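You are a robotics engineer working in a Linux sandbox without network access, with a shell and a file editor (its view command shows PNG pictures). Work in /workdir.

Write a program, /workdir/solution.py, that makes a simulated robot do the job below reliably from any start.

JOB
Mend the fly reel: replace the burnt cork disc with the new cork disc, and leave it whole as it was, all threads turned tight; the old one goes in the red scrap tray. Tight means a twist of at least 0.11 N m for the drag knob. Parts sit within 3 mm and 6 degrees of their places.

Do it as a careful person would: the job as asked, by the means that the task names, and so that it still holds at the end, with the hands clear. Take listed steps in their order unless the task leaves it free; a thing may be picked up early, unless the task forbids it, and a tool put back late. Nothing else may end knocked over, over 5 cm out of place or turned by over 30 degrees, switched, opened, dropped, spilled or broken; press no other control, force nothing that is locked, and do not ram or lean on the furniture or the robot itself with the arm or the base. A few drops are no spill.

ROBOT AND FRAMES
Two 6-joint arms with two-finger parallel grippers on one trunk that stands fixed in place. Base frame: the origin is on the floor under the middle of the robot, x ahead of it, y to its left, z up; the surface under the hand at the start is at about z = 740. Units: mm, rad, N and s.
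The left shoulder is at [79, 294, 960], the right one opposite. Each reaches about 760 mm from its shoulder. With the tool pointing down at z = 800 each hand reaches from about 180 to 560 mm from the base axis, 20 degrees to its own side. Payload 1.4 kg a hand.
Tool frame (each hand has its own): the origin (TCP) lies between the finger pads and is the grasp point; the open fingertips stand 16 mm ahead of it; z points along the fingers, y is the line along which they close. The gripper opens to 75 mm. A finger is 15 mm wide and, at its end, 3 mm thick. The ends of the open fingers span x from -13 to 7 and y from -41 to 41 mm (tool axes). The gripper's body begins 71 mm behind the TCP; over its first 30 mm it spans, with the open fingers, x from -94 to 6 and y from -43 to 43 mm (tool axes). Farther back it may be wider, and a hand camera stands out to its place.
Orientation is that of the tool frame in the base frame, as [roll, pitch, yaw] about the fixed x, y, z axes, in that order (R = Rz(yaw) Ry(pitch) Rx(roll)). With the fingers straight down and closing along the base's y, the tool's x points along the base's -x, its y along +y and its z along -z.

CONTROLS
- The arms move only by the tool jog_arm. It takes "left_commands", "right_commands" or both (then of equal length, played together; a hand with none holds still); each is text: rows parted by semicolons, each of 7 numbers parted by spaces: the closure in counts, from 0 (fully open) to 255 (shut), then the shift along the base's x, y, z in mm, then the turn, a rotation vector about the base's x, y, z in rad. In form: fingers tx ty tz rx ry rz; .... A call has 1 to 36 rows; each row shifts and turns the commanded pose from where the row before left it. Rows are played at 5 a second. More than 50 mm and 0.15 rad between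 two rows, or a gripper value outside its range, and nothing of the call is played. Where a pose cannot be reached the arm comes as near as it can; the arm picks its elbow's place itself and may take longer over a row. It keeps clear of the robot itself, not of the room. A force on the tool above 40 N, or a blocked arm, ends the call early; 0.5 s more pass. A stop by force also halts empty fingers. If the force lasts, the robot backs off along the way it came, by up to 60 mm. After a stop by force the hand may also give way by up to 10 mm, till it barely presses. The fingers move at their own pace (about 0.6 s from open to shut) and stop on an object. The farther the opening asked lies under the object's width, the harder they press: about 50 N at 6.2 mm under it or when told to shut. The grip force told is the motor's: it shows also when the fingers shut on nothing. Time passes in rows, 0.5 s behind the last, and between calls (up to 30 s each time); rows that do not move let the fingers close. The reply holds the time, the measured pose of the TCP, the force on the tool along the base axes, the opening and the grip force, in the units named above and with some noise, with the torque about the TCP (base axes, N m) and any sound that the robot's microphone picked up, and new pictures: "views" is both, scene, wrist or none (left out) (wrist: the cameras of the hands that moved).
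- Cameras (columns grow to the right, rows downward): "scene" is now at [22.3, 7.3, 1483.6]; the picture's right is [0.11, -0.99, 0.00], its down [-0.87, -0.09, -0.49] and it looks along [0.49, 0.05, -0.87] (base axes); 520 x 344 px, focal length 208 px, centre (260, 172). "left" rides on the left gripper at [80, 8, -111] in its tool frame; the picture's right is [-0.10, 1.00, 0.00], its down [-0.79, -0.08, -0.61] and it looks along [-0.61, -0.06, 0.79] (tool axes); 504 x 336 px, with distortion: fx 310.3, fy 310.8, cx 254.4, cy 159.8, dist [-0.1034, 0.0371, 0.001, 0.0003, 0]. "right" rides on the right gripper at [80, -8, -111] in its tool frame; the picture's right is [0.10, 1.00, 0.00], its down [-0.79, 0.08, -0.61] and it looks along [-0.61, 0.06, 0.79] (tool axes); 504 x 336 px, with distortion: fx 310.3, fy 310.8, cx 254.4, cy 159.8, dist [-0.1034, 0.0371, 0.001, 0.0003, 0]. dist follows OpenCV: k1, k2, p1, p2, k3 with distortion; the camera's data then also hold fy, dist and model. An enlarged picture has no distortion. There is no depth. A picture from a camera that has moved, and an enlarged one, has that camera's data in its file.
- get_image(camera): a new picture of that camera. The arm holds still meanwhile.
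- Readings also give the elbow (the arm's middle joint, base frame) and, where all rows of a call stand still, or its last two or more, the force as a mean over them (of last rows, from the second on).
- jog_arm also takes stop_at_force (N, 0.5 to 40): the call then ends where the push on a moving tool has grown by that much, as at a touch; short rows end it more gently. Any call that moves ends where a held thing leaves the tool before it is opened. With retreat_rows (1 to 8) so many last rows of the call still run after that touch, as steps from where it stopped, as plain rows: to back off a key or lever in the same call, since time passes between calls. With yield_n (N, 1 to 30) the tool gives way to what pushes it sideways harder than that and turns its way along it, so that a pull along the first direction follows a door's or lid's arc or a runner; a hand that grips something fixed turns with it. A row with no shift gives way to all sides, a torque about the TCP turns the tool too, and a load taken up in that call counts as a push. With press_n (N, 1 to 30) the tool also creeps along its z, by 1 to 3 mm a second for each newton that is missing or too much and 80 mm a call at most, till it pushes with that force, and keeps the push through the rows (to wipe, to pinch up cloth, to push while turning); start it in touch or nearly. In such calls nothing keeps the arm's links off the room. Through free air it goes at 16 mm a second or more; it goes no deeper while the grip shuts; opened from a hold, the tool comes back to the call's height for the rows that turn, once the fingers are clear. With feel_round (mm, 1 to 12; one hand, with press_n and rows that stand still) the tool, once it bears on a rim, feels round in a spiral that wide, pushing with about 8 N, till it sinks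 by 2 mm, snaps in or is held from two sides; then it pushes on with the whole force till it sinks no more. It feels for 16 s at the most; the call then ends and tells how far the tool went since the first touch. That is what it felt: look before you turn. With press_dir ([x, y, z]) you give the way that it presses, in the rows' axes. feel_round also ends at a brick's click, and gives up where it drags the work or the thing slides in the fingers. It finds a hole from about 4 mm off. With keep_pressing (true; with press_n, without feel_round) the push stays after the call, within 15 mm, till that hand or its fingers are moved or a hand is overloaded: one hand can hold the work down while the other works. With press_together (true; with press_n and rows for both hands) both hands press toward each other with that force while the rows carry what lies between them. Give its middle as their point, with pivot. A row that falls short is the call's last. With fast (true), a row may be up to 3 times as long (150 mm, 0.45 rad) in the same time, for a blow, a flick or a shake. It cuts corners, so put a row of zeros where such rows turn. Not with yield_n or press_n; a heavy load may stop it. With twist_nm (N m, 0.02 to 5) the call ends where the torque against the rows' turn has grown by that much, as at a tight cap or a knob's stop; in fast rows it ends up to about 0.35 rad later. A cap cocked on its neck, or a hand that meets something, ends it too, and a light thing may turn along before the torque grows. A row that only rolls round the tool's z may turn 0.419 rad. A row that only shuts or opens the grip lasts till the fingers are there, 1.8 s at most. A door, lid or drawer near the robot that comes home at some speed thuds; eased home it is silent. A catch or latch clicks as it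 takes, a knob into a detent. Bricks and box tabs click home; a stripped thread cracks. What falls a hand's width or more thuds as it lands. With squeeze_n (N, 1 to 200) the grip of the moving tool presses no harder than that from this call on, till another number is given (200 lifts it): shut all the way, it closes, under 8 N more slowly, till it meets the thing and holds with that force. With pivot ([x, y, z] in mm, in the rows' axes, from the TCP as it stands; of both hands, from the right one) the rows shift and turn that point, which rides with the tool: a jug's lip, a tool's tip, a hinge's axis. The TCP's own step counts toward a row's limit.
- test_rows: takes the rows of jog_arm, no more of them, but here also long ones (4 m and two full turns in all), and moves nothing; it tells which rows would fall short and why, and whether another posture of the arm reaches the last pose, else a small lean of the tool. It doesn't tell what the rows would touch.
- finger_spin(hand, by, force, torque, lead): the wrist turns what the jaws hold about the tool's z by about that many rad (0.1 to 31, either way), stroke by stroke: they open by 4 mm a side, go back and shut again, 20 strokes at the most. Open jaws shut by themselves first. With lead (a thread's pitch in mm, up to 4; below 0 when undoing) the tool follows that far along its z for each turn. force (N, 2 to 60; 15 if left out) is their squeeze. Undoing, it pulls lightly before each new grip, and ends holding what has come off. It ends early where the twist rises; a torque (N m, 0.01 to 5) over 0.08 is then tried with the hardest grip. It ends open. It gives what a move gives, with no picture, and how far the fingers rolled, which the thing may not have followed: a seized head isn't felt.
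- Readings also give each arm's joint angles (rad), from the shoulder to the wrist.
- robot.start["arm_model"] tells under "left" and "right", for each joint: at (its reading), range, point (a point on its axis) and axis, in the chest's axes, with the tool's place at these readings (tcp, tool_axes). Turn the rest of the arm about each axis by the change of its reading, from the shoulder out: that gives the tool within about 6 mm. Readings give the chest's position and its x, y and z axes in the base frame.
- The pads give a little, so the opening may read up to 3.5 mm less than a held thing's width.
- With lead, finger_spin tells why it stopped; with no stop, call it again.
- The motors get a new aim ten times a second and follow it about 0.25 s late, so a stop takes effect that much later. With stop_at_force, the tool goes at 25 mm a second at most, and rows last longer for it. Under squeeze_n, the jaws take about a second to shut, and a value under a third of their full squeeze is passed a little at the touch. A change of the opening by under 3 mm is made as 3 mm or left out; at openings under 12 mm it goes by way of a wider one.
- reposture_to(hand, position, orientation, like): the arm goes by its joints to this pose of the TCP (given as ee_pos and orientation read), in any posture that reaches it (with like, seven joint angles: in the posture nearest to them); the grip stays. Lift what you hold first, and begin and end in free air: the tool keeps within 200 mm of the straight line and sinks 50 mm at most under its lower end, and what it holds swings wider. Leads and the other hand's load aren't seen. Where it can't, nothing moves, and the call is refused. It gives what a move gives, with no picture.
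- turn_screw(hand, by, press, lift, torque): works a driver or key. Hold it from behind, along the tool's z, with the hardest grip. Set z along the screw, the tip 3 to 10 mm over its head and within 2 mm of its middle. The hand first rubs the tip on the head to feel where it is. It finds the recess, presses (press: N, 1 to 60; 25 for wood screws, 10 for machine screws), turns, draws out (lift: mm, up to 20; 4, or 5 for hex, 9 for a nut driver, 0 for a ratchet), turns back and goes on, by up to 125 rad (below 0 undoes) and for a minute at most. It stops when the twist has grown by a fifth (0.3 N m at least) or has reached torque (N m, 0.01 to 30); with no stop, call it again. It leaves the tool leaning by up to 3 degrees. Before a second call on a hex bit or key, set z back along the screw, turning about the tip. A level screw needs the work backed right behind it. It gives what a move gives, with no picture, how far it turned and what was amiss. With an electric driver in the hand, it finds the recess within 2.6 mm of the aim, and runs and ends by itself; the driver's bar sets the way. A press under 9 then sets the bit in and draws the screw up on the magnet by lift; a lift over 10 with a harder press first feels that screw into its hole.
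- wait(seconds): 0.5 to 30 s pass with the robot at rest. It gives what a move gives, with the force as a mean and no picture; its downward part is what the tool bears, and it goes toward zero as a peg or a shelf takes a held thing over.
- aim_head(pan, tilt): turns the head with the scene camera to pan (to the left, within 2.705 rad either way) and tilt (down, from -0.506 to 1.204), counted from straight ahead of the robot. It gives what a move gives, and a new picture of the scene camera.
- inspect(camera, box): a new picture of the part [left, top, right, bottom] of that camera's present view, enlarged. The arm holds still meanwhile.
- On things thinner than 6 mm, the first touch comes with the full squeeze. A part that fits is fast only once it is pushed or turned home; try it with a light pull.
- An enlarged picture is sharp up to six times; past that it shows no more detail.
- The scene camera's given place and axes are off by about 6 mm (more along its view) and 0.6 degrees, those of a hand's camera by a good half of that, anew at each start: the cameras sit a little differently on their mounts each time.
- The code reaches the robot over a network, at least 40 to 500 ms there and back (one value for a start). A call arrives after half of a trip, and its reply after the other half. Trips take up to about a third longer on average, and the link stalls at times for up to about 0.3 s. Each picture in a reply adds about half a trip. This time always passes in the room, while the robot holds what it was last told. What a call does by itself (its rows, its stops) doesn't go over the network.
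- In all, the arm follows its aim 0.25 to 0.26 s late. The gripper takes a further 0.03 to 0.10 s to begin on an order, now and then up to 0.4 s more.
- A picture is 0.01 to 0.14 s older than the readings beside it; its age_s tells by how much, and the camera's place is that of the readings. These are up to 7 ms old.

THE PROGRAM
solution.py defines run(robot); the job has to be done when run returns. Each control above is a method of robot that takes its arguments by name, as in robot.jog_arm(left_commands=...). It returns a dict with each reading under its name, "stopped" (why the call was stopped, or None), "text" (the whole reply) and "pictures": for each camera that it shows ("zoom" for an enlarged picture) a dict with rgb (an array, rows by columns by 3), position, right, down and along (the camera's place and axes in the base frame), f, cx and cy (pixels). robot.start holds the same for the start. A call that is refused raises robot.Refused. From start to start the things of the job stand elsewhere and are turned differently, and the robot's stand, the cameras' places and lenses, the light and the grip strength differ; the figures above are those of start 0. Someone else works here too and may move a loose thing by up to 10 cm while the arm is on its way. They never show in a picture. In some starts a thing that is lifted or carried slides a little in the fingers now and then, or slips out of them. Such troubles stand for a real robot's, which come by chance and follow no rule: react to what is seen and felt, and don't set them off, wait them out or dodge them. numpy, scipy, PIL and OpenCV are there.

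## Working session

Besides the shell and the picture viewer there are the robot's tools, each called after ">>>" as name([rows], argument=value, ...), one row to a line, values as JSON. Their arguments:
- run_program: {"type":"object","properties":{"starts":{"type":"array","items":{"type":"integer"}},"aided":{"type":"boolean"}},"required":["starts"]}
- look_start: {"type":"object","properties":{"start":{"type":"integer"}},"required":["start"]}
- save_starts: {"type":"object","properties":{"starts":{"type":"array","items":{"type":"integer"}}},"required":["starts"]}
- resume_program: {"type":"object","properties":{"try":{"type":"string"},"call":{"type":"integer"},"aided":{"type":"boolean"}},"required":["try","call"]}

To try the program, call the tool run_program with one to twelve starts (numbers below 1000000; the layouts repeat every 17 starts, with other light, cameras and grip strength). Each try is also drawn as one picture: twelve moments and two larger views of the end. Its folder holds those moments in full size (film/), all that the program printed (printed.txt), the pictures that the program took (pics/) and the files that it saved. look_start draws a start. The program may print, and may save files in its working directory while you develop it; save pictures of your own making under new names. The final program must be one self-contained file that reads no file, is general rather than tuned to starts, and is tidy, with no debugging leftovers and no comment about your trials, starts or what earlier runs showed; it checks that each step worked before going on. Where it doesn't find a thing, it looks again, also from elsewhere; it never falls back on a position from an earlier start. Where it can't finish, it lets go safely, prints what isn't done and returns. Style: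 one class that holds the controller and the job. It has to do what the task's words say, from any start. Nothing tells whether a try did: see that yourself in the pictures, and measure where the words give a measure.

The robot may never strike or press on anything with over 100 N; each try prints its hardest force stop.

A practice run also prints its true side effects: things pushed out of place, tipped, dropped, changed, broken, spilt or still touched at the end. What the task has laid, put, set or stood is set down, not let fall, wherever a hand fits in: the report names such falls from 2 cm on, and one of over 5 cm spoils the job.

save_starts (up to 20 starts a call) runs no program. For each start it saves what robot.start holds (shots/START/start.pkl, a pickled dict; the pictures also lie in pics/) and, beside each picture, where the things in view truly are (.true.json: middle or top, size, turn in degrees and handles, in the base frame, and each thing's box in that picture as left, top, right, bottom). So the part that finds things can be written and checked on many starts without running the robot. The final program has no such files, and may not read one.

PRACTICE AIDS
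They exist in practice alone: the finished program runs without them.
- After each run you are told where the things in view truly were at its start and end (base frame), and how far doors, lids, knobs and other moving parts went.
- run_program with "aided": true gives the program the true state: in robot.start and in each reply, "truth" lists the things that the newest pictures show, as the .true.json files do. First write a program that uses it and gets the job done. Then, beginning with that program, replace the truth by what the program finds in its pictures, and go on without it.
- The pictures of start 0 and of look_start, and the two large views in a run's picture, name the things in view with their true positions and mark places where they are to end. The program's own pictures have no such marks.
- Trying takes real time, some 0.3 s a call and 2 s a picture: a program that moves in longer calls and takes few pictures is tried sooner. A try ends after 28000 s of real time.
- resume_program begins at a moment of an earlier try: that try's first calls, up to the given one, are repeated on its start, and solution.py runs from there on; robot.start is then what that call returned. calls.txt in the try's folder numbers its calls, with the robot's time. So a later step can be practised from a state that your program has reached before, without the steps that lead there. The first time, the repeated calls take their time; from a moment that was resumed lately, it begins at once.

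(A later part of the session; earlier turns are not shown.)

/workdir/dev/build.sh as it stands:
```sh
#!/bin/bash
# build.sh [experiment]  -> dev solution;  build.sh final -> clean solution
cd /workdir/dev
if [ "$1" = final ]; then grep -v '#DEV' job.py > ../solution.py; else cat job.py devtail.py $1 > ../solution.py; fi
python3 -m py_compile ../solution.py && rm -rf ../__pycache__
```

```bash
cd /workdir && sed -n 800,1300p dev/job.py
```

```text
        self.offsets[hand], self.shift[hand] = np.zeros(6), np.zeros(3)
        sightings = []
        try:
            for height, roll, lean in ((130, 0, 0), (100, 1.2, 0), (100, -1.2, 0), (100, 0, 0.35), (95, 0, 0)):
                self.travel(self.over(self.places['reel'][:3, 3], height, roll, lean))
                if not sightings:
                    self.find_mount()
                view = self.watch('reel', 15 if sightings else 35, levels=(-8, -4, 0, 4, 8), tilt=0.05)
                sightings.append((view['angles'], inv(view['tool']) @ view['found']))
                found = self.learn(sightings)
                self.places['reel'] = upright(found[:3, 3], yaw_of(found))
        finally:
            self.locate('reel')
        scatter = max(norm((self.true_chain(angles)[0] @ seen - found)[:3, 3]) for angles, seen in sightings)
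        self.p('   cal', round(scatter, 2), found[:3, 3], np.degrees(self.offsets[hand]), self.shift[hand], (self.places['reel'] - found)[:2, 3])  #DEV
        tie = (self.places['reel'] - found)[:3, 3] * [1, 1, 0]
        if scatter > 9 or norm(tie) > 40:
            raise RuntimeError(f'the {hand} camera\'s views of the reel do not agree')
        self.shift[hand] = self.shift[hand] + tie

    # ---- handling parts

    def stance(self, place, wish=None, handle=None):
        """The heading nearest to the wished one with which the arm works at a place, and misses a spool's handle."""
        out = self.bearing(place)
        roll = 0.0 if wish is None else np.clip(wrap(wish - out), -1.7, 1.7)
        for other in sorted([roll, *np.linspace(-1.7, 1.7, 35)], key=lambda other: abs(other - roll)):
            if handle is None or abs(np.sin(out + other - handle)) < 0.89:
                tools = [self.downward(np.r_[place[:2], TABLE + z], out + other, self.lean) for z in (15, 118)]
                if all(self.posture(tool, 0.5) is not None for tool in tools):
                    return out + other
        raise RuntimeError(f'the {self.hand} hand does not reach {place.round()}')

    def beside(self, place, height, back=0.0, aside=0.0):
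        """A tool pose from which the camera sees a place past the fingers and their load."""
        return self.over(place + turn(UP * self.bearing(place)) @ [-back, aside, 0], height)

    def sighted(self, name):
        """Goes to where a thing was last seen, follows it till it is in the middle of the view, and tells if it is there."""
        for _ in range(3):
            place = self.places[name][:3, 3]
            side = np.sign(wrap(self.bearing(self.tool()[:3, 3]) - self.bearing(place)))
            self.travel(self.beside(place, self.cruise(), *((20, 85 * side) if self.held == 'spool' else ())))
            if not self.look(name, 25, levels=(-4, 0, 4)):
                return False
            if norm(self.places[name][:2, 3] - place[:2]) < 20:
                return True
        return False

    def look_round(self, name):
        """Looks for a thing where it was last seen, then from several places round about."""
        known = self.places[name]
        if self.sighted(name):
            return True
        for back, aside in ((60, 70), (60, -70), (140, 0), (-20, 0)):
            self.travel(self.beside(known[:3, 3], 150, back, aside))
            if self.look(name, 120, levels=LEVELS + TABLE - known[2, 3]) and self.sighted(name):
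                return True
            self.places[name] = known
        return False

    def find(self, name):
        """Makes sure of a thing's place, wherever it has been moved to or has fallen."""
        known = self.places[name]
        if self.look_round(name) or name == self.missing and name != 'knob' and self.lay_flat(name):
            return
        self.locate(name, known[2, 3] - TABLE)
        if not self.look_round(name):
            self.places[name] = known
            raise RuntimeError(f'the {name} is not to be seen')

    def lying(self, name):
        """The last known pose of a part, on the reel or off it."""
        if name not in self.stack:
            return self.places[name]
        return shifted(self.places['reel'], UP * self.seat(name))

    def gripping(self, name, heading):
        """The tool pose that has the ends of the fingers on both sides of a part."""
        place = self.lying(name)[:3, 3] + UP * (PARTS[name]['grip'] - 12 + 5 * self.lean)
        return self.downward(place, heading, self.lean) @ upright((0, 0, -12))

    def close_in(self, name, heading, clears=(20, 0)):
        """Brings the open fingers round a part, with a look after each step."""
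        for clear in clears:
            for _ in range(4):
                self.settle(shifted(self.gripping(name, heading), UP * clear), 0.9 + clear / 20)
                view = self.watch('reel' if name in self.stack else name)
                miss = (self.gripping(name, heading) - view['tool'])[:3, 3] + UP * clear
                if norm(miss[:2]) < 1.4 + clear / 15 and abs(miss[2]) < 1.8 + clear / 5:
                    break
            if norm(miss) > 7:
                raise RuntimeError(f'the fingers do not get round the {name}')
        return view

    def grip(self, name, squeeze):
        self.fingers(0, squeeze_n=squeeze)
        self.show('gripped')  #DEV
        if not self.spans(name):
            raise RuntimeError(f'the fingers have missed the {name}')

    def check_hold(self):
        """Measures how the held part sits in the fingers, and tells if it sits straight."""
        view = self.enlarge(carry(self.tool() @ self.hold, UP * PARTS[self.held]['grip'] / 2), RADIUS[self.held] + 12)
        found, quality = self.fit(view, self.held, view['tool'] @ self.hold, 6, (-9, -6, -3, 0, 2), tilt=0.004)
        self.seen('held ' + self.held, view, found, quality)  #DEV
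        if quality > LIKELY:
            self.hold = inv(view['tool']) @ found
        return quality > LIKELY

    def pick(self, name, hand, goal):
        """Lifts a part off the table or the spindle, in a grip with which the hand also reaches the goal."""
        self.use(hand)
        self.p('PICK', name, self.hand)  #DEV
        self.fingers(PARTS[name]['width'] + 13)
        self.find('reel' if name in self.stack else name)
        frame = self.lying(name)
        self.lean = self.lean_for(frame[:3, 3], goal)
        wish, handle = self.bearing(frame[:3, 3]), None
        if name == 'spool':
            handle = yaw_of(frame)
            wish += 0 if self.frame_yaw is None else wrap(handle - self.frame_yaw) / 2
            askew = wrap(2 * (wish - handle)) / 2
            wish += np.clip(askew, -0.6, 0.6) - askew
        self.close_in(name, self.stance(frame[:3, 3], wish, handle))
        self.grip(name, PARTS[name]['squeeze'])
        tool = self.tool()
        self.held, self.hold = name, inv(tool) @ self.lying(name)
        self.hold[1, 3] = 0
        if name in self.stack:
            self.stack.pop()
            self.rise = 0.0
            if name == 'knob':
                self.try_knob(tool)
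        for level in np.linspace(self.tool()[2, 3], TABLE + self.cruise(), 4)[1:]:
            self.move(shifted(tool, UP * (level - tool[2, 3])), 7)
        self.tr(name, 'frame')  #DEV
        if not self.check_hold():
            raise RuntimeError(f'the {name} does not sit straight in the fingers')

    def try_knob(self, tool):
        """Lifts the gripped knob a little; sets it back if the reel comes along."""
        level = self.places['reel'][2, 3]
        self.lift(tool[2, 3] - TABLE + 11, 4)
        view = self.look('reel', levels=(0, 4, 8, 12), tilt=0.02)
        if view is None or view['found'][2, 3] > level + 3.5:
            self.move(tool, 3)
            self.let_go()
            self.places['reel'][2, 3] = level
            self.stack.append('knob')
            self.rise = THREAD - 1
            raise RuntimeError('the knob is still on its thread')

    def holding(self, place, heading):
        """The tool pose that has the held part level at a place."""
        tool = inv(self.hold)
        return upright(place, heading - self.heading(tool)) @ tool

    def let_go(self):
        """Presses the held part home, opens the fingers and draws them up."""
        angles, name = self.read_angles(), self.held
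        self.play(self.steps([self.loaded(angles, push) for push in (0, 0.7, 1.4, 2, 2.5, 2.5)]))
        self.show('pressed')  #DEV
        frame = self.tool() @ self.hold
        self.play(self.steps([self.loaded(angles, push) for push in (2.5, 1.5, 1)]))
        self.held, self.places[name] = None, upright(frame[:3, 3], yaw_of(frame))
        self.fingers(PARTS[name]['width'] + 8)
        self.move(shifted(self.tool(), UP * 25), 8)

    def lay(self, place):
        """Sets the held part down at a place."""
        name = self.held
        self.p('LAY', name, place)  #DEV
        heading = self.stance(place, self.heading(self.tool()))
        self.travel(self.holding(np.r_[place[:2], TABLE + SPINDLE + 12], heading))
        straight = self.check_hold()
        if self.lower(place, heading, (45, 25, 10), 6):
            self.move(self.holding(place, heading), 4)
        elif straight:
            self.room[norm(GRID - place, axis=2) < 60] = 0
            raise RuntimeError(f'something is in the way of the {name}')
        self.let_go()
        if not self.look(name, 8):
            self.missing = name
            raise RuntimeError(f'the {name} does not lie where it was set down')
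        self.tr(name)  #DEV

    def lay_flat(self, name):
        """Takes up a fallen part that leans on something and sets it down flat; tells if there was such a part."""
        part, place, views = PARTS[name], self.places[name][:3, 3], []
        for back, aside in ((40, 0), (60, 70), (60, -70)):
            self.travel(self.beside(place, 165, back, aside))
            views.append(self.enlarge(place, 110))
        frame, quality = self.fit_leaning(views, name, place)
        tilt, uphill = np.arccos(frame[2, 2]), np.arctan2(-frame[1, 2], -frame[0, 2])
        self.p('   LEANING', name, round(quality, 2), carry(frame, UP * (part['grip'] - 12)), np.degrees([tilt, uphill])); self.tr(name, 'frame')  #DEV
        if quality < SURE - 0.05 or tilt > 1:
            return False
        if abs(wrap(uphill - self.bearing(place))) > np.pi / 2:
            tilt, uphill = -tilt, uphill + np.pi
        for lean in np.linspace(np.clip(tilt, -0.35, 0.55), 0, 4):
            tool = self.downward(carry(frame, UP * (part['grip'] - 12)), uphill, lean) @ upright((0, 0, -12))
            if all(self.posture(shifted(tool, UP * clear), 0.5) is not None for clear in (0, 90)):
                break
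        self.fingers(part['width'] + 13)
        for clear in (50, 20, 0):
            self.settle(shifted(tool, UP * clear), 1.5)
        self.grip(name, part['squeeze'])
        self.held, self.hold, self.missing, self.lean = name, inv(tool) @ frame, None, lean - tilt
        self.lift(self.cruise() + RADIUS[name] * abs(np.sin(tilt)), 7)
        self.lay(self.free_place(name, [self.hand]))
        return True

    def lower(self, place, heading, heights, slack):
        """Lowers the held part over a place, step by step, and tells if it has got to the last of the heights."""
        for height in heights:
            for _ in range(2):
                self.move(self.holding(place + UP * height, heading), slack)
                self.p(f'   down {height:.0f}', (self.tool() @ self.hold)[:3, 3] - place, self.now[self.hand + '_ft_force'])  #DEV
                if (self.tool() @ self.hold)[2, 3] - place[2] < height + slack:
                    break
            else:
                self.relax()
                return False
        return True

    def check_rim(self):
        """Takes the reel's place from the little of its frame that shows past the held spool."""
        view = self.past_held(self.enlarge(self.places['reel'][:3, 3], 70))
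        found, quality = self.refine([view], self.shape('reel'), self.places['reel'], (1, 1, 0.3, 1e-4, 1e-4, 0.02), (10, 8, 6, 4, 3, 2), 0.04)
        self.seen('reel', view, found, quality)  #DEV
        if quality > LIKELY:
            self.places['reel'] = upright(found[:3, 3], yaw_of(found))
        elif quality:
            raise RuntimeError('the reel is no longer where it was')

    def put_on(self):
        """Slides the held part down the spindle, turned as it was on the frame; feels round where it catches."""
        name = self.held
        self.p('PUT ON', name)  #DEV
        self.find('reel')
        reel = self.places['reel']
        reel[2, 3] = TABLE
        heading = self.stance(reel[:3, 3], self.heading(reel @ inv(self.hold)) if name in ('plate', 'spool') else None)
        self.settle(self.holding(reel[:3, 3] + UP * (SPINDLE + 12), heading), 2)
        if name == 'spool':
            self.check_rim()
        else:
            self.watch('reel')
        if not self.check_hold():
            raise RuntimeError(f'the {name} does not sit straight in the fingers')
        rise = THREAD if name == 'knob' else 0.0
        seat = PARTS[name]['seat'] + rise
        for x, y in ((0, 0), (0, -1.8), (0, 1.8), (1.8, 0), (-1.8, 0)):
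            place = carry(self.places['reel'], np.array([x, y, 0]))
            top = (self.tool() @ self.hold)[2, 3] - place[2]
            heights = [height for height in (66, 62, 57, 49, 40, 32, 24, 16) if seat + 2 < height < top]
            if self.lower(place, heading, heights, 2.6) and self.lower(place, heading, [seat], 2.6 if rise else 5):
                self.let_go()
                self.stack.append(name)
                self.rise = rise
                return
            self.p('   BLOCKED')  #DEV
            self.lift(self.tool()[2, 3] - TABLE + 7, 4)
            self.check_hold()
        raise RuntimeError(f'the {name} does not slide down the spindle')

    def rise_of(self, name, view, rises=(0, 3, 6, 9)):
        """How far a part on the spindle stands over its seat, or None if it isn't there."""
        part, reel = PARTS[name], view['found']
        play = 0.03 if name == 'knob' else 0.15
        fits = [self.refine([view], part['shape'], shifted(reel, reel[:3, 2] * (part['seat'] + rise)), (play, play, 3, 1e-4, 1e-4, 1e-4))
                for rise in rises]
        found, quality = max(fits, key=lambda fit: fit[1])
        self.p('   rise of', name, round((inv(reel) @ found)[2, 3] - part['seat'], 2), round(quality, 2))  #DEV
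        return (inv(reel) @ found)[2, 3] - part['seat'] if quality > LIKELY else None

    def sits_well(self, name):
        """Tells from a picture if the part last put on is down on its seat and the right way round."""
        view = self.look('reel')
        if view is None:
            self.find('reel')
            view = self.watch('reel')
        rise = self.rise_of(name, view, range(0, int(SPINDLE - PARTS[name]['seat']), 3))
        self.tr(name, 'frame')  #DEV
        if rise is None:
            self.missing, self.rise = self.stack.pop(), 0.0
            self.places[name] = upright(np.r_[view['found'][:2, 3], TABLE], yaw_of(self.places[name]))
            raise RuntimeError(f'the {name} is not on the spindle')
        if rise > (THREAD if name == 'knob' else 0) + 2.8:
            self.rise = rise
            return False
        return name != 'spool' or abs(wrap(yaw_of(view['found']) - self.frame_yaw)) < 0.06

    # ---- the knob

    def reach_knob(self, roll, clears=(0,)):
        """Brings the open fingers round the knob and measures how far it is undone."""
        self.fingers(38)
        rise = self.rise_of('knob', self.close_in('knob', self.bearing(self.places['reel'][:3, 3]) + roll, clears))
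        self.tr('knob', 'frame', 'spool')  #DEV
        if rise is None:
            raise RuntimeError('the knob is not to be seen on the spindle')
        if abs(rise - self.rise) > 2:
            self.rise = float(np.clip(rise - np.sign(rise - self.rise), 0, THREAD))

    def stroke(self, angle, push=14.0, pace=0.13):
        """Turns the knob by one stroke of the wrist; the push holds the reel on the table, and keeps it near its home."""
        self.grip('knob', 200)
        rise = np.clip(self.rise + angle / (2 * np.pi), 0, THREAD)
        homeward = np.clip(0.4 * (self.home - self.places['reel'])[:2, 3], -2.5, 2.5)
        torque = self.twist(angle, push, np.r_[homeward, rise - self.rise], pace)
        self.rise = rise
        self.fingers(38)
        return torque

    def start_turning(self):
        """Goes to the reel with the nearer hand; gives the longest stroke that it can make there."""
        self.use(self.nearest('reel'))
        self.fingers(38)
        self.find('reel')
        self.home = self.places['reel']
        self.lean = self.lean_for(self.home[:3, 3])
        return STROKE if self.lean < 0.18 else STROKE / 3

    def unscrew(self):
        stroke, spare = self.start_turning(), 5.0
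        for count in range(60):
            self.reach_knob(-stroke / 2, (0,) if count else (20, 0))
            spare -= stroke * (self.rise == THREAD)
            if spare < 0:
                return
            self.stroke(stroke)
        raise RuntimeError('the knob does not come undone')

    def tighten(self):
        """Runs the knob down, then turns it in short strokes until the reel, pressed on the table, turns along."""
        stroke, push, torques = self.start_turning(), 20.0, [0.0]
        self.reach_knob(stroke / 2, (20, 0))
        for _ in range(90):
            before, left = yaw_of(self.places['reel']), min(stroke, 2 * np.pi * self.rise)
            if left > 0.3:
                self.stroke(-left)
                self.reach_knob(min(stroke / 2, np.pi * self.rise + 0.15))
                continue
            torques.append(self.stroke(-0.3, push, 0.05))
            self.reach_knob(0.15)
            along = wrap(10 * (before - yaw_of(self.places['reel']))) / 10 > 0.08
            self.p('   TIGHT', round(np.degrees(wrap(before - yaw_of(self.places['reel']))), 1), torques[-1], round(self.rise, 2))  #DEV
            if self.rise < 0.1 and (min(torques[-2:]) > 2.2 * TIGHT or along and max(torques[-2:]) > 1.5 * TIGHT):
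                return
            push = min(push + 5 * along, 28)
        raise RuntimeError('the knob does not get tight')

    # ---- the job

    def nearest(self, *names):
        """The hand that has the least far to reach for all of these things."""
        return min(self.hands, key=lambda hand: max(self.away(hand, self.lying(name)[:3, 3]) for name in names))

    def fetch(self, name, goal):
        """Takes a part into a hand that reaches the goal, if need be by way of a place that both hands reach."""
        hand = self.nearest(name, goal)
        if max(self.away(hand, self.lying(thing)[:3, 3]) for thing in (name, goal)) > REACH and self.nearest(name) != self.nearest(goal):
            place = self.free_place(name, self.hands)
            self.pick(name, self.nearest(name), place)
            self.lay(place)
            hand = self.nearest(goal)
        self.pick(name, hand, self.places[goal][:3, 3])

    def find_things(self):
        for hand in self.hands:
            self.use(hand)
        for name, level in (('reel', 0), ('new cork', 16), ('tray', 0)):
            if name not in self.places:
                self.locate(name, level)

    def take_off(self, name):
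        if name in self.stack:
            if name == 'knob':
                self.unscrew()
            hand = self.nearest('reel')
            place = self.free_place(name, [hand])
            self.pick(name, hand, place)
            self.lay(place)

    def in_tray(self, name):
        return bool(np.all(abs(carry(inv(self.places['tray']), self.lying(name)[:3, 3])) < [40, 30, 12]))

    def throw_out(self, name):
        if not self.in_tray(name):
            self.fetch(name, 'tray')
            self.find('tray')
            self.lay(self.places['tray'][:3, 3] + UP * TRAY_FLOOR)
        if not self.in_tray(name):
            raise RuntimeError(f'the {name} is not in the tray')

    def fit_on(self, name):
        for _ in range(4):
            if name in self.stack and self.sits_well(name):
                return
            self.fetch(name, 'reel')
            self.put_on()
        raise RuntimeError(f'the {name} does not sit well on the spindle')

    def back_on_spindle(self, name):
        """Tells if a part that has slipped out of the fingers has come to lie on the spindle."""
        self.stack.append(name)
        self.rise = THREAD if name == 'knob' else 0.0
        if not self.sighted('reel') or self.rise_of(name, self.watch('reel')) is None:
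            self.stack.pop()
            self.rise = 0.0
        return name in self.stack

    def recover(self):
        """Gets the hand clear and empty after a trouble, and looks for a part that is missing."""
        if not self.held:
            self.fingers(min(max(self.gap(), PARTS[self.missing]['width'] if self.missing else 0) + 12, 75))
        self.lift(self.cruise())
        if self.missing: self.p('  lost', self.missing, self.places[self.missing][:3, 3], self.places['reel'][:3, 3]); self.call('get_image', camera=self.hand); self.tr(self.missing)  #DEV
        if self.held:
            self.lay(self.free_place(self.held, [self.hand]))
        elif self.missing:
            near = norm((self.places[self.missing] - self.places['reel'])[:2, 3]) < 20
            if not (near and self.back_on_spindle(self.missing)):
                self.find(self.missing)
            self.missing = None

    def attempt(self, step, *arguments):
        """Does a step, and takes it up again after a trouble."""
        for count in range(TRIES):
            try:
                if count:
                    self.recover()
                return step(*arguments)
            except RuntimeError as trouble:
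                self.p('TROUBLE', trouble)  #DEV
                if count == TRIES - 1:
                    raise

    def withdraw(self):
        """Leaves the hand empty, open and clear of everything."""
        self.missing = None
        if self.held:
            self.recover()
        self.fingers(min(self.gap() + 12, 75))
        self.park()

    def mend(self):
        steps = [('find the reel, the new cork and the tray', self.find_things)]
        steps += [(f'measure the {hand} arm', self.calibrate, hand) for hand in self.hands]
        steps += [(f'take off the {name}', self.take_off, name) for name in ('knob', 'spool', 'plate')]
        steps += [('lay the burnt cork in the tray', self.throw_out, 'burnt cork')]
        steps += [(f'put on the {name}', self.fit_on, name) for name in ('new cork', 'plate', 'spool', 'knob')]
        steps += [('tighten the knob', self.tighten)]
        try:
            while steps:
                self.attempt(*steps[0][1:])
                steps.pop(0)
            self.p('DONE')  #DEV
        except RuntimeError as trouble:
            print(f'Stopped because {trouble}. Not done: ' + '; '.join(step[0] for step in steps) + '.')
        try:
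            self.attempt(self.withdraw)
        except RuntimeError as trouble:
            print(f'The hand is not clear because {trouble}.')


def run(robot):
    ReelMender(robot).mend()
```

```bash
cd /workdir && cp dev/job.py dev/job_v5.py && dev/build.sh final && grep -c DEV solution.py; grep -n "self\.p(\|self\.tr(\|self\.show(\|self\.seen(\|truth" solution.py | head; wc -l solution.py; awk 'length>130' solution.py | wc -l; cat dev/devtail.py | head -80; cat dev/sum.sh; ls
```

```text
0
1244 solution.py
9

import pickle, traceback
np.set_printoptions(precision=2,suppress=True,linewidth=200)
class Dev(ReelMender):
    def __init__(s,robot):
        s.log=[]; s.truth={}; s.out=open('out.txt','w'); s.fits=[]; super().__init__(robot); s.note(robot.start,'start',{})
    def note(s,o,name,kw):
        for t in (o.get('truth') or []): s.truth[t['name']]=t
        s.log.append((len(s.log),name,kw,{k:(v if k!='pictures' else {c:{a:b for a,b in p.items() if a!='rgb'} for c,p in v.items()}) for k,v in o.items() if k!='text' or name!='inspect'},
          dict(offsets=dict(s.offsets),shift=dict(s.shift),mount=dict(s.mount),hand=s.hand,held=s.held,hold=s.hold,stack=list(s.stack),places=dict(s.places),head=s.head)))
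    def call(s,name,**kw):
        o=super().call(name,**kw); s.note(o,name,kw)
        if o['stopped']: s.p('  STOP',name,o['stopped'])
        L=[l for l in o['text'].split('\n') if not l.startswith(('left','right','time','chest','head','stop')) and l.strip()]
        if name=='jog_arm' and L: s.p('   TEXT',L)
        return o
    def p(s,*a): print(len(s.log)-1,*a,file=s.out,flush=True)
    def show(s,tag=''):
        o=s.now; h=s.hand; T=s.tool()
        s.p(tag,'t',o['time_s'],T[:3,3],np.degrees(Rotation.from_matrix(T[:3,:3]@np.diag([-1.,1,-1])).as_euler('xyz')),'F',o[h+'_ft_force'],'T',o[h+'_torque'],'gap',o[h+'_finger_gap'],o[h+'_gripper_force'])
    def seen(s,name,v,G,q):
        s.fits.append((len(s.log)-1,name,G,q))
        s.p('  see',name,round(q,2),G[:3,3],np.degrees(G[:2,2]),round(np.degrees(yaw_of(G)),1),*(['in tool',(inv(v['tool'])@G)[:3,3]] if 'tool' in v else []))
    def tr(s,*names): s.p('   truth',[(n,s.truth[n]['centre'],s.truth[n]['yaw'],s.truth[n]['tilt']) for n in s.truth if any(k in n for k in names) and 'centre' in s.truth[n]])
    def save(s): pickle.dump((s.log,s.fits),open('log.pkl','wb'))
    def true_pose(s,n):
        t=s.truth[n]; return upright(t['centre'][:2]+[t['foot_top_z'][0]],np.radians(t['yaw']))
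def run(robot):
    d=Dev(robot)
    try: experiment(d)
    except Exception as e: traceback.print_exc(file=d.out); print(repr(e)[:90])
    finally: d.save(); d.out.flush()
def experiment(d): d.mend()
#!/bin/bash
# sum.sh NNN [pattern]
P=${2:-"TROUBLE|lost|DONE|Error"}
for d in /workdir/runs/$1_start*; do echo "== ${d##*start}: $(grep -E "$P" $d/out.txt | sed 's/stopped in row [0-9]* //; s/; the commanded pose is now the measured one//; s/  */ /g' | cut -c1-110 | awk '{printf "%s | ", $0}')"; done
dev
mont.py
pics
runs
shots
solution.py
start0
```

>>> run_program(starts=[200,201,202,203,204,205,206,207,208,209,210,211])

```text
start 200: the program ran to its end; ended at 1401 s after 690 calls; force stops 0; side effects: none; picture: runs/028_start200/film.png
truly, at the start (base frame, mm): reel frame middle [417.0, -59.0, 769.0], turned -101.0 degrees; new cork disc middle [408.0, 263.0, 760.0], turned -90.0 degrees; reel spool middle [412.0, -58.0, 771.0], turned -101.0 degrees; drag knob middle [412.0, -58.0, 797.0], turned -101.0 degrees; red scrap tray top [506.0, -217.0, 744.0], turned 110.0 degrees; scrap tray middle [506.0, -217.0, 751.0], turned -70.0 degrees; reel service board middle [470.0, 220.0, 750.0], turned -90.0 degrees; leaflet middle [707.0, -62.0, 873.0], turned -88.0 degrees
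truly, at the end (base frame, mm): reel frame middle [416.0, -63.0, 769.0], turned -110.0 degrees; new cork disc middle [411.0, -60.0, 756.0], turned -142.0 degrees; reel spool middle [411.0, -61.0, 771.0], turned -110.0 degrees; drag knob middle [411.0, -61.0, 797.0], turned -140.0 degrees; burnt cork disc middle [505.0, -219.0, 748.0], turned -124.0 degrees; red scrap tray top [506.0, -217.0, 744.0], turned 110.0 degrees; reel service board middle [469.0, 220.0, 750.0], turned -90.0 degrees

start 201: the program ran to its end; ended at 1423 s after 618 calls; force stops 0; side effects: none; picture: runs/028_start201/film.png
truly, at the start (base frame, mm): reel frame middle [353.0, -81.0, 769.0], turned -43.0 degrees; new cork disc middle [347.0, 258.0, 760.0], turned -76.0 degrees; reel spool middle [349.0, -86.0, 771.0], turned -43.0 degrees; drag knob middle [349.0, -86.0, 797.0], turned -43.0 degrees; red scrap tray top [465.0, -281.0, 744.0], turned 88.0 degrees; reel service board middle [418.0, 232.0, 750.0], turned -76.0 degrees; scrap tray middle [465.0, -281.0, 751.0], turned -92.0 degrees; leaflet middle [666.0, -29.0, 873.0], turned -96.0 degrees
truly, at the end (base frame, mm): reel frame middle [348.0, -88.0, 769.0], turned -54.0 degrees; new cork disc middle [343.0, -91.0, 756.0], turned -144.0 degrees; reel spool middle [343.0, -92.0, 771.0], turned -54.0 degrees; drag knob middle [343.0, -92.0, 797.0], turned -75.0 degrees; burnt cork disc middle [464.0, -284.0, 748.0], turned -72.0 degrees; red scrap tray top [465.0, -281.0, 744.0], turned 88.0 degrees; scrap tray middle [465.0, -281.0, 751.0], turned -92.0 degrees; reel service board middle [418.0, 232.0, 750.0], turned -76.0 degrees

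start 202: the program ran to its end; ended at 1339 s after 686 calls; force stops 0; side effects: none; picture: runs/028_start202/film.png
truly, at the start (base frame, mm): reel frame middle [347.0, -108.0, 769.0], turned -97.0 degrees; new cork disc middle [399.0, 263.0, 760.0], turned -90.0 degrees; reel spool middle [341.0, -108.0, 771.0], turned -97.0 degrees; drag knob middle [341.0, -108.0, 797.0], turned -97.0 degrees; red scrap tray top [495.0, -320.0, 744.0], turned 54.0 degrees; scrap tray middle [495.0, -320.0, 751.0], turned -126.0 degrees; reel service board middle [461.0, 221.0, 750.0], turned -90.0 degrees
truly, at the end (base frame, mm): reel frame middle [341.0, -112.0, 769.0], turned -114.0 degrees; new cork disc middle [335.0, -110.0, 756.0], turned -159.0 degrees; reel spool middle [335.0, -110.0, 771.0], turned -114.0 degrees; drag knob middle [335.0, -110.0, 797.0], turned -125.0 degrees; burnt cork disc middle [498.0, -324.0, 748.0], turned -140.0 degrees; red scrap tray top [495.0, -324.0, 744.0], turned 54.0 degrees; scrap tray middle [495.0, -324.0, 751.0], turned -126.0 degrees; reel service board middle [461.0, 221.0, 750.0], turned -90.0 degrees

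start 203: the program ran to its end; ended at 1342 s after 692 calls; force stops 0; side effects: none; picture: runs/028_start203/film.png
truly, at the start (base frame, mm): reel frame middle [480.0, 82.0, 769.0], turned -85.0 degrees; new cork disc middle [387.0, 427.0, 760.0], turned -106.0 degrees; reel spool middle [474.0, 82.0, 771.0], turned -85.0 degrees; drag knob middle [474.0, 82.0, 797.0], turned -85.0 degrees; red scrap tray top [509.0, -133.0, 744.0], turned 91.0 degrees; scrap tray middle [509.0, -133.0, 751.0], turned -89.0 degrees; reel service board middle [435.0, 369.0, 750.0], turned -106.0 degrees; leaflet middle [711.0, 45.0, 873.0], turned -89.0 degrees
truly, at the end (base frame, mm): reel frame middle [476.0, 86.0, 769.0], turned -95.0 degrees; new cork disc middle [470.0, 86.0, 756.0], turned -172.0 degrees; reel spool middle [470.0, 87.0, 771.0], turned -96.0 degrees; drag knob middle [470.0, 86.0, 797.0], turned -139.0 degrees; burnt cork disc middle [507.0, -132.0, 748.0], turned -85.0 degrees; red scrap tray top [506.0, -130.0, 744.0], turned 91.0 degrees; reel service board middle [434.0, 370.0, 750.0], turned -106.0 degrees

start 204: the program ran to its end; ended at 1319 s after 636 calls; force stops 0; side effects: none; picture: runs/028_start204/film.png
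truly, at the start (base frame, mm): reel frame middle [383.0, 2.0, 769.0], turned -111.0 degrees; new cork disc middle [434.0, 373.0, 760.0], turned -114.0 degrees; reel spool middle [378.0, 4.0, 771.0], turned -111.0 degrees; drag knob middle [378.0, 4.0, 797.0], turned -111.0 degrees; red scrap tray top [498.0, -157.0, 744.0], turned 96.0 degrees; scrap tray middle [498.0, -157.0, 751.0], turned -84.0 degrees; reel service board middle [474.0, 309.0, 750.0], turned -114.0 degrees; leaflet middle [713.0, 116.0, 873.0], turned -90.0 degrees
truly, at the end (base frame, mm): reel frame middle [389.0, 4.0, 769.0], turned -118.0 degrees; new cork disc middle [384.0, 7.0, 756.0], turned -178.0 degrees; reel spool middle [384.0, 7.0, 771.0], turned -119.0 degrees; drag knob middle [384.0, 7.0, 797.0], turned -157.0 degrees; burnt cork disc middle [500.0, -160.0, 748.0], turned -133.0 degrees; red scrap tray top [499.0, -158.0, 744.0], turned 96.0 degrees; reel service board middle [474.0, 309.0, 750.0], turned -114.0 degrees

start 205: the program ran to its end; ended at 1331 s after 678 calls; force stops 0; side effects: none; picture: runs/028_start205/film.png
truly, at the start (base frame, mm): reel frame middle [327.0, 177.0, 769.0], turned -128.0 degrees; new cork disc middle [363.0, 417.0, 760.0], turned -84.0 degrees; reel spool middle [323.0, 180.0, 771.0], turned -128.0 degrees; drag knob middle [323.0, 180.0, 797.0], turned -128.0 degrees; red scrap tray top [418.0, -146.0, 744.0], turned 107.0 degrees; scrap tray middle [418.0, -146.0, 751.0], turned -73.0 degrees; reel service board middle [429.0, 382.0, 750.0], turned -84.0 degrees; leaflet middle [667.0, 137.0, 873.0], turned -88.0 degrees
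truly, at the end (base frame, mm): reel frame middle [326.0, 185.0, 769.0], turned -147.0 degrees; new cork disc middle [323.0, 190.0, 756.0], turned -149.0 degrees; reel spool middle [323.0, 190.0, 771.0], turned -148.0 degrees; drag knob middle [323.0, 190.0, 797.0], turned 179.0 degrees; burnt cork disc middle [417.0, -151.0, 748.0], turned -149.0 degrees; red scrap tray top [419.0, -147.0, 744.0], turned 107.0 degrees; reel service board middle [429.0, 381.0, 750.0], turned -84.0 degrees

start 206: the program ran to its end; ended at 1201 s after 623 calls; force stops 0; side effects: none; picture: runs/028_start206/film.png
truly, at the start (base frame, mm): reel frame middle [319.0, 22.0, 769.0], turned -101.0 degrees; new cork disc middle [274.0, 244.0, 760.0], turned -59.0 degrees; reel spool middle [314.0, 23.0, 771.0], turned -101.0 degrees; drag knob middle [314.0, 23.0, 797.0], turned -101.0 degrees; red scrap tray top [405.0, -223.0, 744.0], turned 77.0 degrees; reel service board middle [349.0, 240.0, 750.0], turned -59.0 degrees; scrap tray middle [405.0, -223.0, 751.0], turned -103.0 degrees; leaflet middle [593.0, 2.0, 873.0], turned -89.0 degrees
truly, at the end (base frame, mm): reel frame middle [319.0, 25.0, 769.0], turned -111.0 degrees; reel spool middle [314.0, 27.0, 771.0], turned -111.0 degrees; drag knob middle [314.0, 27.0, 797.0], turned -162.0 degrees; burnt cork disc middle [408.0, -224.0, 748.0], turned -141.0 degrees; red scrap tray top [405.0, -224.0, 744.0], turned 77.0 degrees; reel service board middle [349.0, 240.0, 750.0], turned -59.0 degrees; scrap tray middle [405.0, -224.0, 751.0], turned -103.0 degrees

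start 207: the program ran to its end; ended at 1467 s after 645 calls; force stops 0; side effects: none; picture: runs/028_start207/film.png
truly, at the start (base frame, mm): reel frame middle [331.0, -1.0, 769.0], turned -62.0 degrees; new cork disc middle [348.0, 362.0, 760.0], turned -104.0 degrees; reel spool middle [325.0, -4.0, 771.0], turned -62.0 degrees; drag knob middle [325.0, -4.0, 797.0], turned -62.0 degrees; red scrap tray top [464.0, -193.0, 744.0], turned 116.0 degrees; reel service board middle [398.0, 306.0, 750.0], turned -104.0 degrees; scrap tray middle [464.0, -193.0, 751.0], turned -64.0 degrees; leaflet middle [670.0, 26.0, 873.0], turned -95.0 degrees
truly, at the end (base frame, mm): reel frame middle [324.0, -5.0, 769.0], turned -70.0 degrees; new cork disc middle [318.0, -7.0, 756.0], turned -177.0 degrees; reel spool middle [318.0, -7.0, 771.0], turned -70.0 degrees; drag knob middle [318.0, -7.0, 797.0], turned -94.0 degrees; burnt cork disc middle [462.0, -194.0, 748.0], turned -90.0 degrees; red scrap tray top [464.0, -193.0, 744.0], turned 116.0 degrees; reel service board middle [398.0, 306.0, 750.0], turned -104.0 degrees

start 208: the program ran to its end; ended at 1203 s after 626 calls; force stops 0; side effects: none; picture: runs/028_start208/film.png
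truly, at the start (base frame, mm): reel frame middle [349.0, 56.0, 769.0], turned -122.0 degrees; new cork disc middle [354.0, 342.0, 760.0], turned -102.0 degrees; reel spool middle [344.0, 59.0, 771.0], turned -122.0 degrees; drag knob middle [344.0, 59.0, 797.0], turned -122.0 degrees; red scrap tray top [416.0, -191.0, 744.0], turned 117.0 degrees; reel service board middle [406.0, 288.0, 750.0], turned -102.0 degrees; scrap tray middle [416.0, -191.0, 751.0], turned -63.0 degrees; leaflet middle [663.0, 95.0, 873.0], turned -96.0 degrees
truly, at the end (base frame, mm): reel frame middle [347.0, 67.0, 769.0], turned -137.0 degrees; new cork disc middle [343.0, 71.0, 756.0], turned -169.0 degrees; reel spool middle [343.0, 71.0, 771.0], turned -138.0 degrees; drag knob middle [343.0, 71.0, 797.0], turned -179.0 degrees; burnt cork disc middle [420.0, -194.0, 748.0], turned -154.0 degrees; red scrap tray top [416.0, -192.0, 744.0], turned 117.0 degrees; reel service board middle [406.0, 288.0, 750.0], turned -102.0 degrees; scrap tray middle [416.0, -192.0, 751.0], turned -63.0 degrees

start 209: the program ran to its end; ended at 1329 s after 650 calls; force stops 0; side effects: none; picture: runs/028_start209/film.png
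truly, at the start (base frame, mm): reel frame middle [450.0, -130.0, 769.0], turned -60.0 degrees; new cork disc middle [386.0, 196.0, 760.0], turned -93.0 degrees; reel spool middle [445.0, -133.0, 771.0], turned -60.0 degrees; drag knob middle [445.0, -133.0, 797.0], turned -60.0 degrees; red scrap tray top [446.0, -297.0, 744.0], turned 87.0 degrees; scrap tray middle [446.0, -297.0, 751.0], turned -93.0 degrees; reel service board middle [445.0, 151.0, 750.0], turned -93.0 degrees; leaflet middle [706.0, 48.0, 873.0], turned -94.0 degrees
truly, at the end (base frame, mm): reel frame middle [447.0, -131.0, 769.0], turned -66.0 degrees; new cork disc middle [442.0, -134.0, 756.0], turned -129.0 degrees; reel spool middle [442.0, -134.0, 771.0], turned -66.0 degrees; drag knob middle [442.0, -134.0, 797.0], turned -93.0 degrees; burnt cork disc middle [443.0, -300.0, 748.0], turned -79.0 degrees; red scrap tray top [446.0, -301.0, 744.0], turned 87.0 degrees; scrap tray middle [446.0, -301.0, 751.0], turned -93.0 degrees

start 210: the program ran to its end; ended at 1412 s after 662 calls; force stops 0; side effects: none; picture: runs/028_start210/film.png
truly, at the start (base frame, mm): reel frame middle [385.0, 24.0, 769.0], turned -97.0 degrees; new cork disc middle [318.0, 286.0, 760.0], turned -85.0 degrees; reel spool middle [379.0, 25.0, 771.0], turned -97.0 degrees; drag knob middle [379.0, 25.0, 797.0], turned -97.0 degrees; red scrap tray top [432.0, -200.0, 744.0], turned 88.0 degrees; scrap tray middle [432.0, -200.0, 751.0], turned -92.0 degrees; reel service board middle [383.0, 249.0, 750.0], turned -85.0 degrees; leaflet middle [619.0, -8.0, 873.0], turned -92.0 degrees
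truly, at the end (base frame, mm): reel frame middle [386.0, 31.0, 769.0], turned -109.0 degrees; new cork disc middle [380.0, 32.0, 756.0], turned -132.0 degrees; reel spool middle [380.0, 33.0, 771.0], turned -107.0 degrees; drag knob middle [380.0, 33.0, 797.0], turned -140.0 degrees; burnt cork disc middle [432.0, -202.0, 748.0], turned -121.0 degrees; red scrap tray top [432.0, -200.0, 744.0], turned 88.0 degrees; reel service board middle [383.0, 249.0, 750.0], turned -85.0 degrees; scrap tray middle [432.0, -200.0, 751.0], turned -92.0 degrees

start 211: the program ran to its end; ended at 1355 s after 678 calls; force stops 0; side effects: none; picture: runs/028_start211/film.png
truly, at the start (base frame, mm): reel frame middle [438.0, -51.0, 769.0], turned -82.0 degrees; new cork disc middle [406.0, 234.0, 760.0], turned -70.0 degrees; reel spool middle [432.0, -52.0, 771.0], turned -82.0 degrees; drag knob middle [432.0, -52.0, 797.0], turned -82.0 degrees; red scrap tray top [458.0, -217.0, 744.0], turned 98.0 degrees; scrap tray middle [458.0, -217.0, 751.0], turned -82.0 degrees; reel service board middle [479.0, 216.0, 750.0], turned -70.0 degrees; leaflet middle [719.0, -53.0, 873.0], turned -90.0 degrees
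truly, at the end (base frame, mm): reel frame middle [425.0, -52.0, 769.0], turned -99.0 degrees; new cork disc middle [418.0, -51.0, 756.0], turned -116.0 degrees; reel spool middle [419.0, -51.0, 771.0], turned -100.0 degrees; drag knob middle [419.0, -51.0, 797.0], turned -128.0 degrees; burnt cork disc middle [458.0, -220.0, 748.0], turned -103.0 degrees; red scrap tray top [459.0, -221.0, 744.0], turned 98.0 degrees; scrap tray middle [459.0, -221.0, 751.0], turned -82.0 degrees
```

```bash
cd /workdir && ls runs/028_start200; for d in runs/028_start*; do echo "== $d: $(cat $d/printed.txt | head -c 300)"; grep -i -c "left the tool" $d/calls.txt; done; head -c 1200 runs/028_start200/calls.txt; tail -n 3 runs/028_start200/calls.txt | cut -c1-200
```

```text
calls.txt
film
film.png
pics
printed.txt
solution.py
== runs/028_start200: 
0
== runs/028_start201: 
0
== runs/028_start202: 
0
== runs/028_start203: 
0
== runs/028_start204: 
0
== runs/028_start205: 
0
== runs/028_start206: 
0
== runs/028_start207: 
0
== runs/028_start208: 
0
== runs/028_start209: 
0
== runs/028_start210: 
0
== runs/028_start211: 
0
1 4.1 s jog_arm
2 7.9 s jog_arm
3 9.2 s aim_head
4 9.6 s inspect
5 11.7 s inspect
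6 12.2 s inspect
7 12.8 s inspect
8 13.3 s inspect
9 15.0 s jog_arm
10 16.2 s aim_head
11 16.6 s inspect
12 17.2 s inspect
13 17.7 s inspect
14 18.1 s inspect
15 18.6 s inspect
16 20.3 s jog_arm
17 21.6 s aim_head
18 21.9 s inspect
19 22.4 s inspect
20 24.2 s jog_arm
21 31.8 s jog_arm
22 32.1 s inspect
23 32.6 s inspect
24 37.7 s jog_arm
25 38.0 s inspect
26 46.1 s jog_arm
27 46.4 s inspect
28 51.1 s jog_arm
29 51.4 s inspect
30 54.0 s jog_arm
31 54.3 s inspect
32 60.2 s jog_arm
33 61.5 s aim_head
34 61.9 s inspect
35 64.0 s inspect
36 64.5 s inspect
37 65.0 s inspect
38 65.5 s inspect
39 67.4 s jog_arm
40 73.3 s jog_arm
41 73.5 s inspect
42 74.1 s inspect
43 78.5 s jog_arm
44 78.7 s inspect
45 86.1 s jog_arm
46 86.3 s inspect
47 91.0 s jog_arm
48 91.2 s inspect
49 93.9 s jog_arm
50 94.1 s inspect
51 99.5 s jog_arm
52 100.7 s aim_head
53 101.0 s inspect
54 103.5 s inspect
55 104.0 s inspect
56 104.5 s inspect
57 105.1 s inspect
58 106.6 s jog_arm
59 112.8 s jog_arm
60 113.0 s inspect
61 114.5 s jog_arm
62 119.8 s jog_arm
63 121.4 s jog_arm
64 121.7 s inspect
65 123.7 s jog_arm
66 125.2 s jog_arm
67 12688 1394.5 s jog_arm
689 1396.1 s jog_arm
690 1401.3 s jog_arm
```

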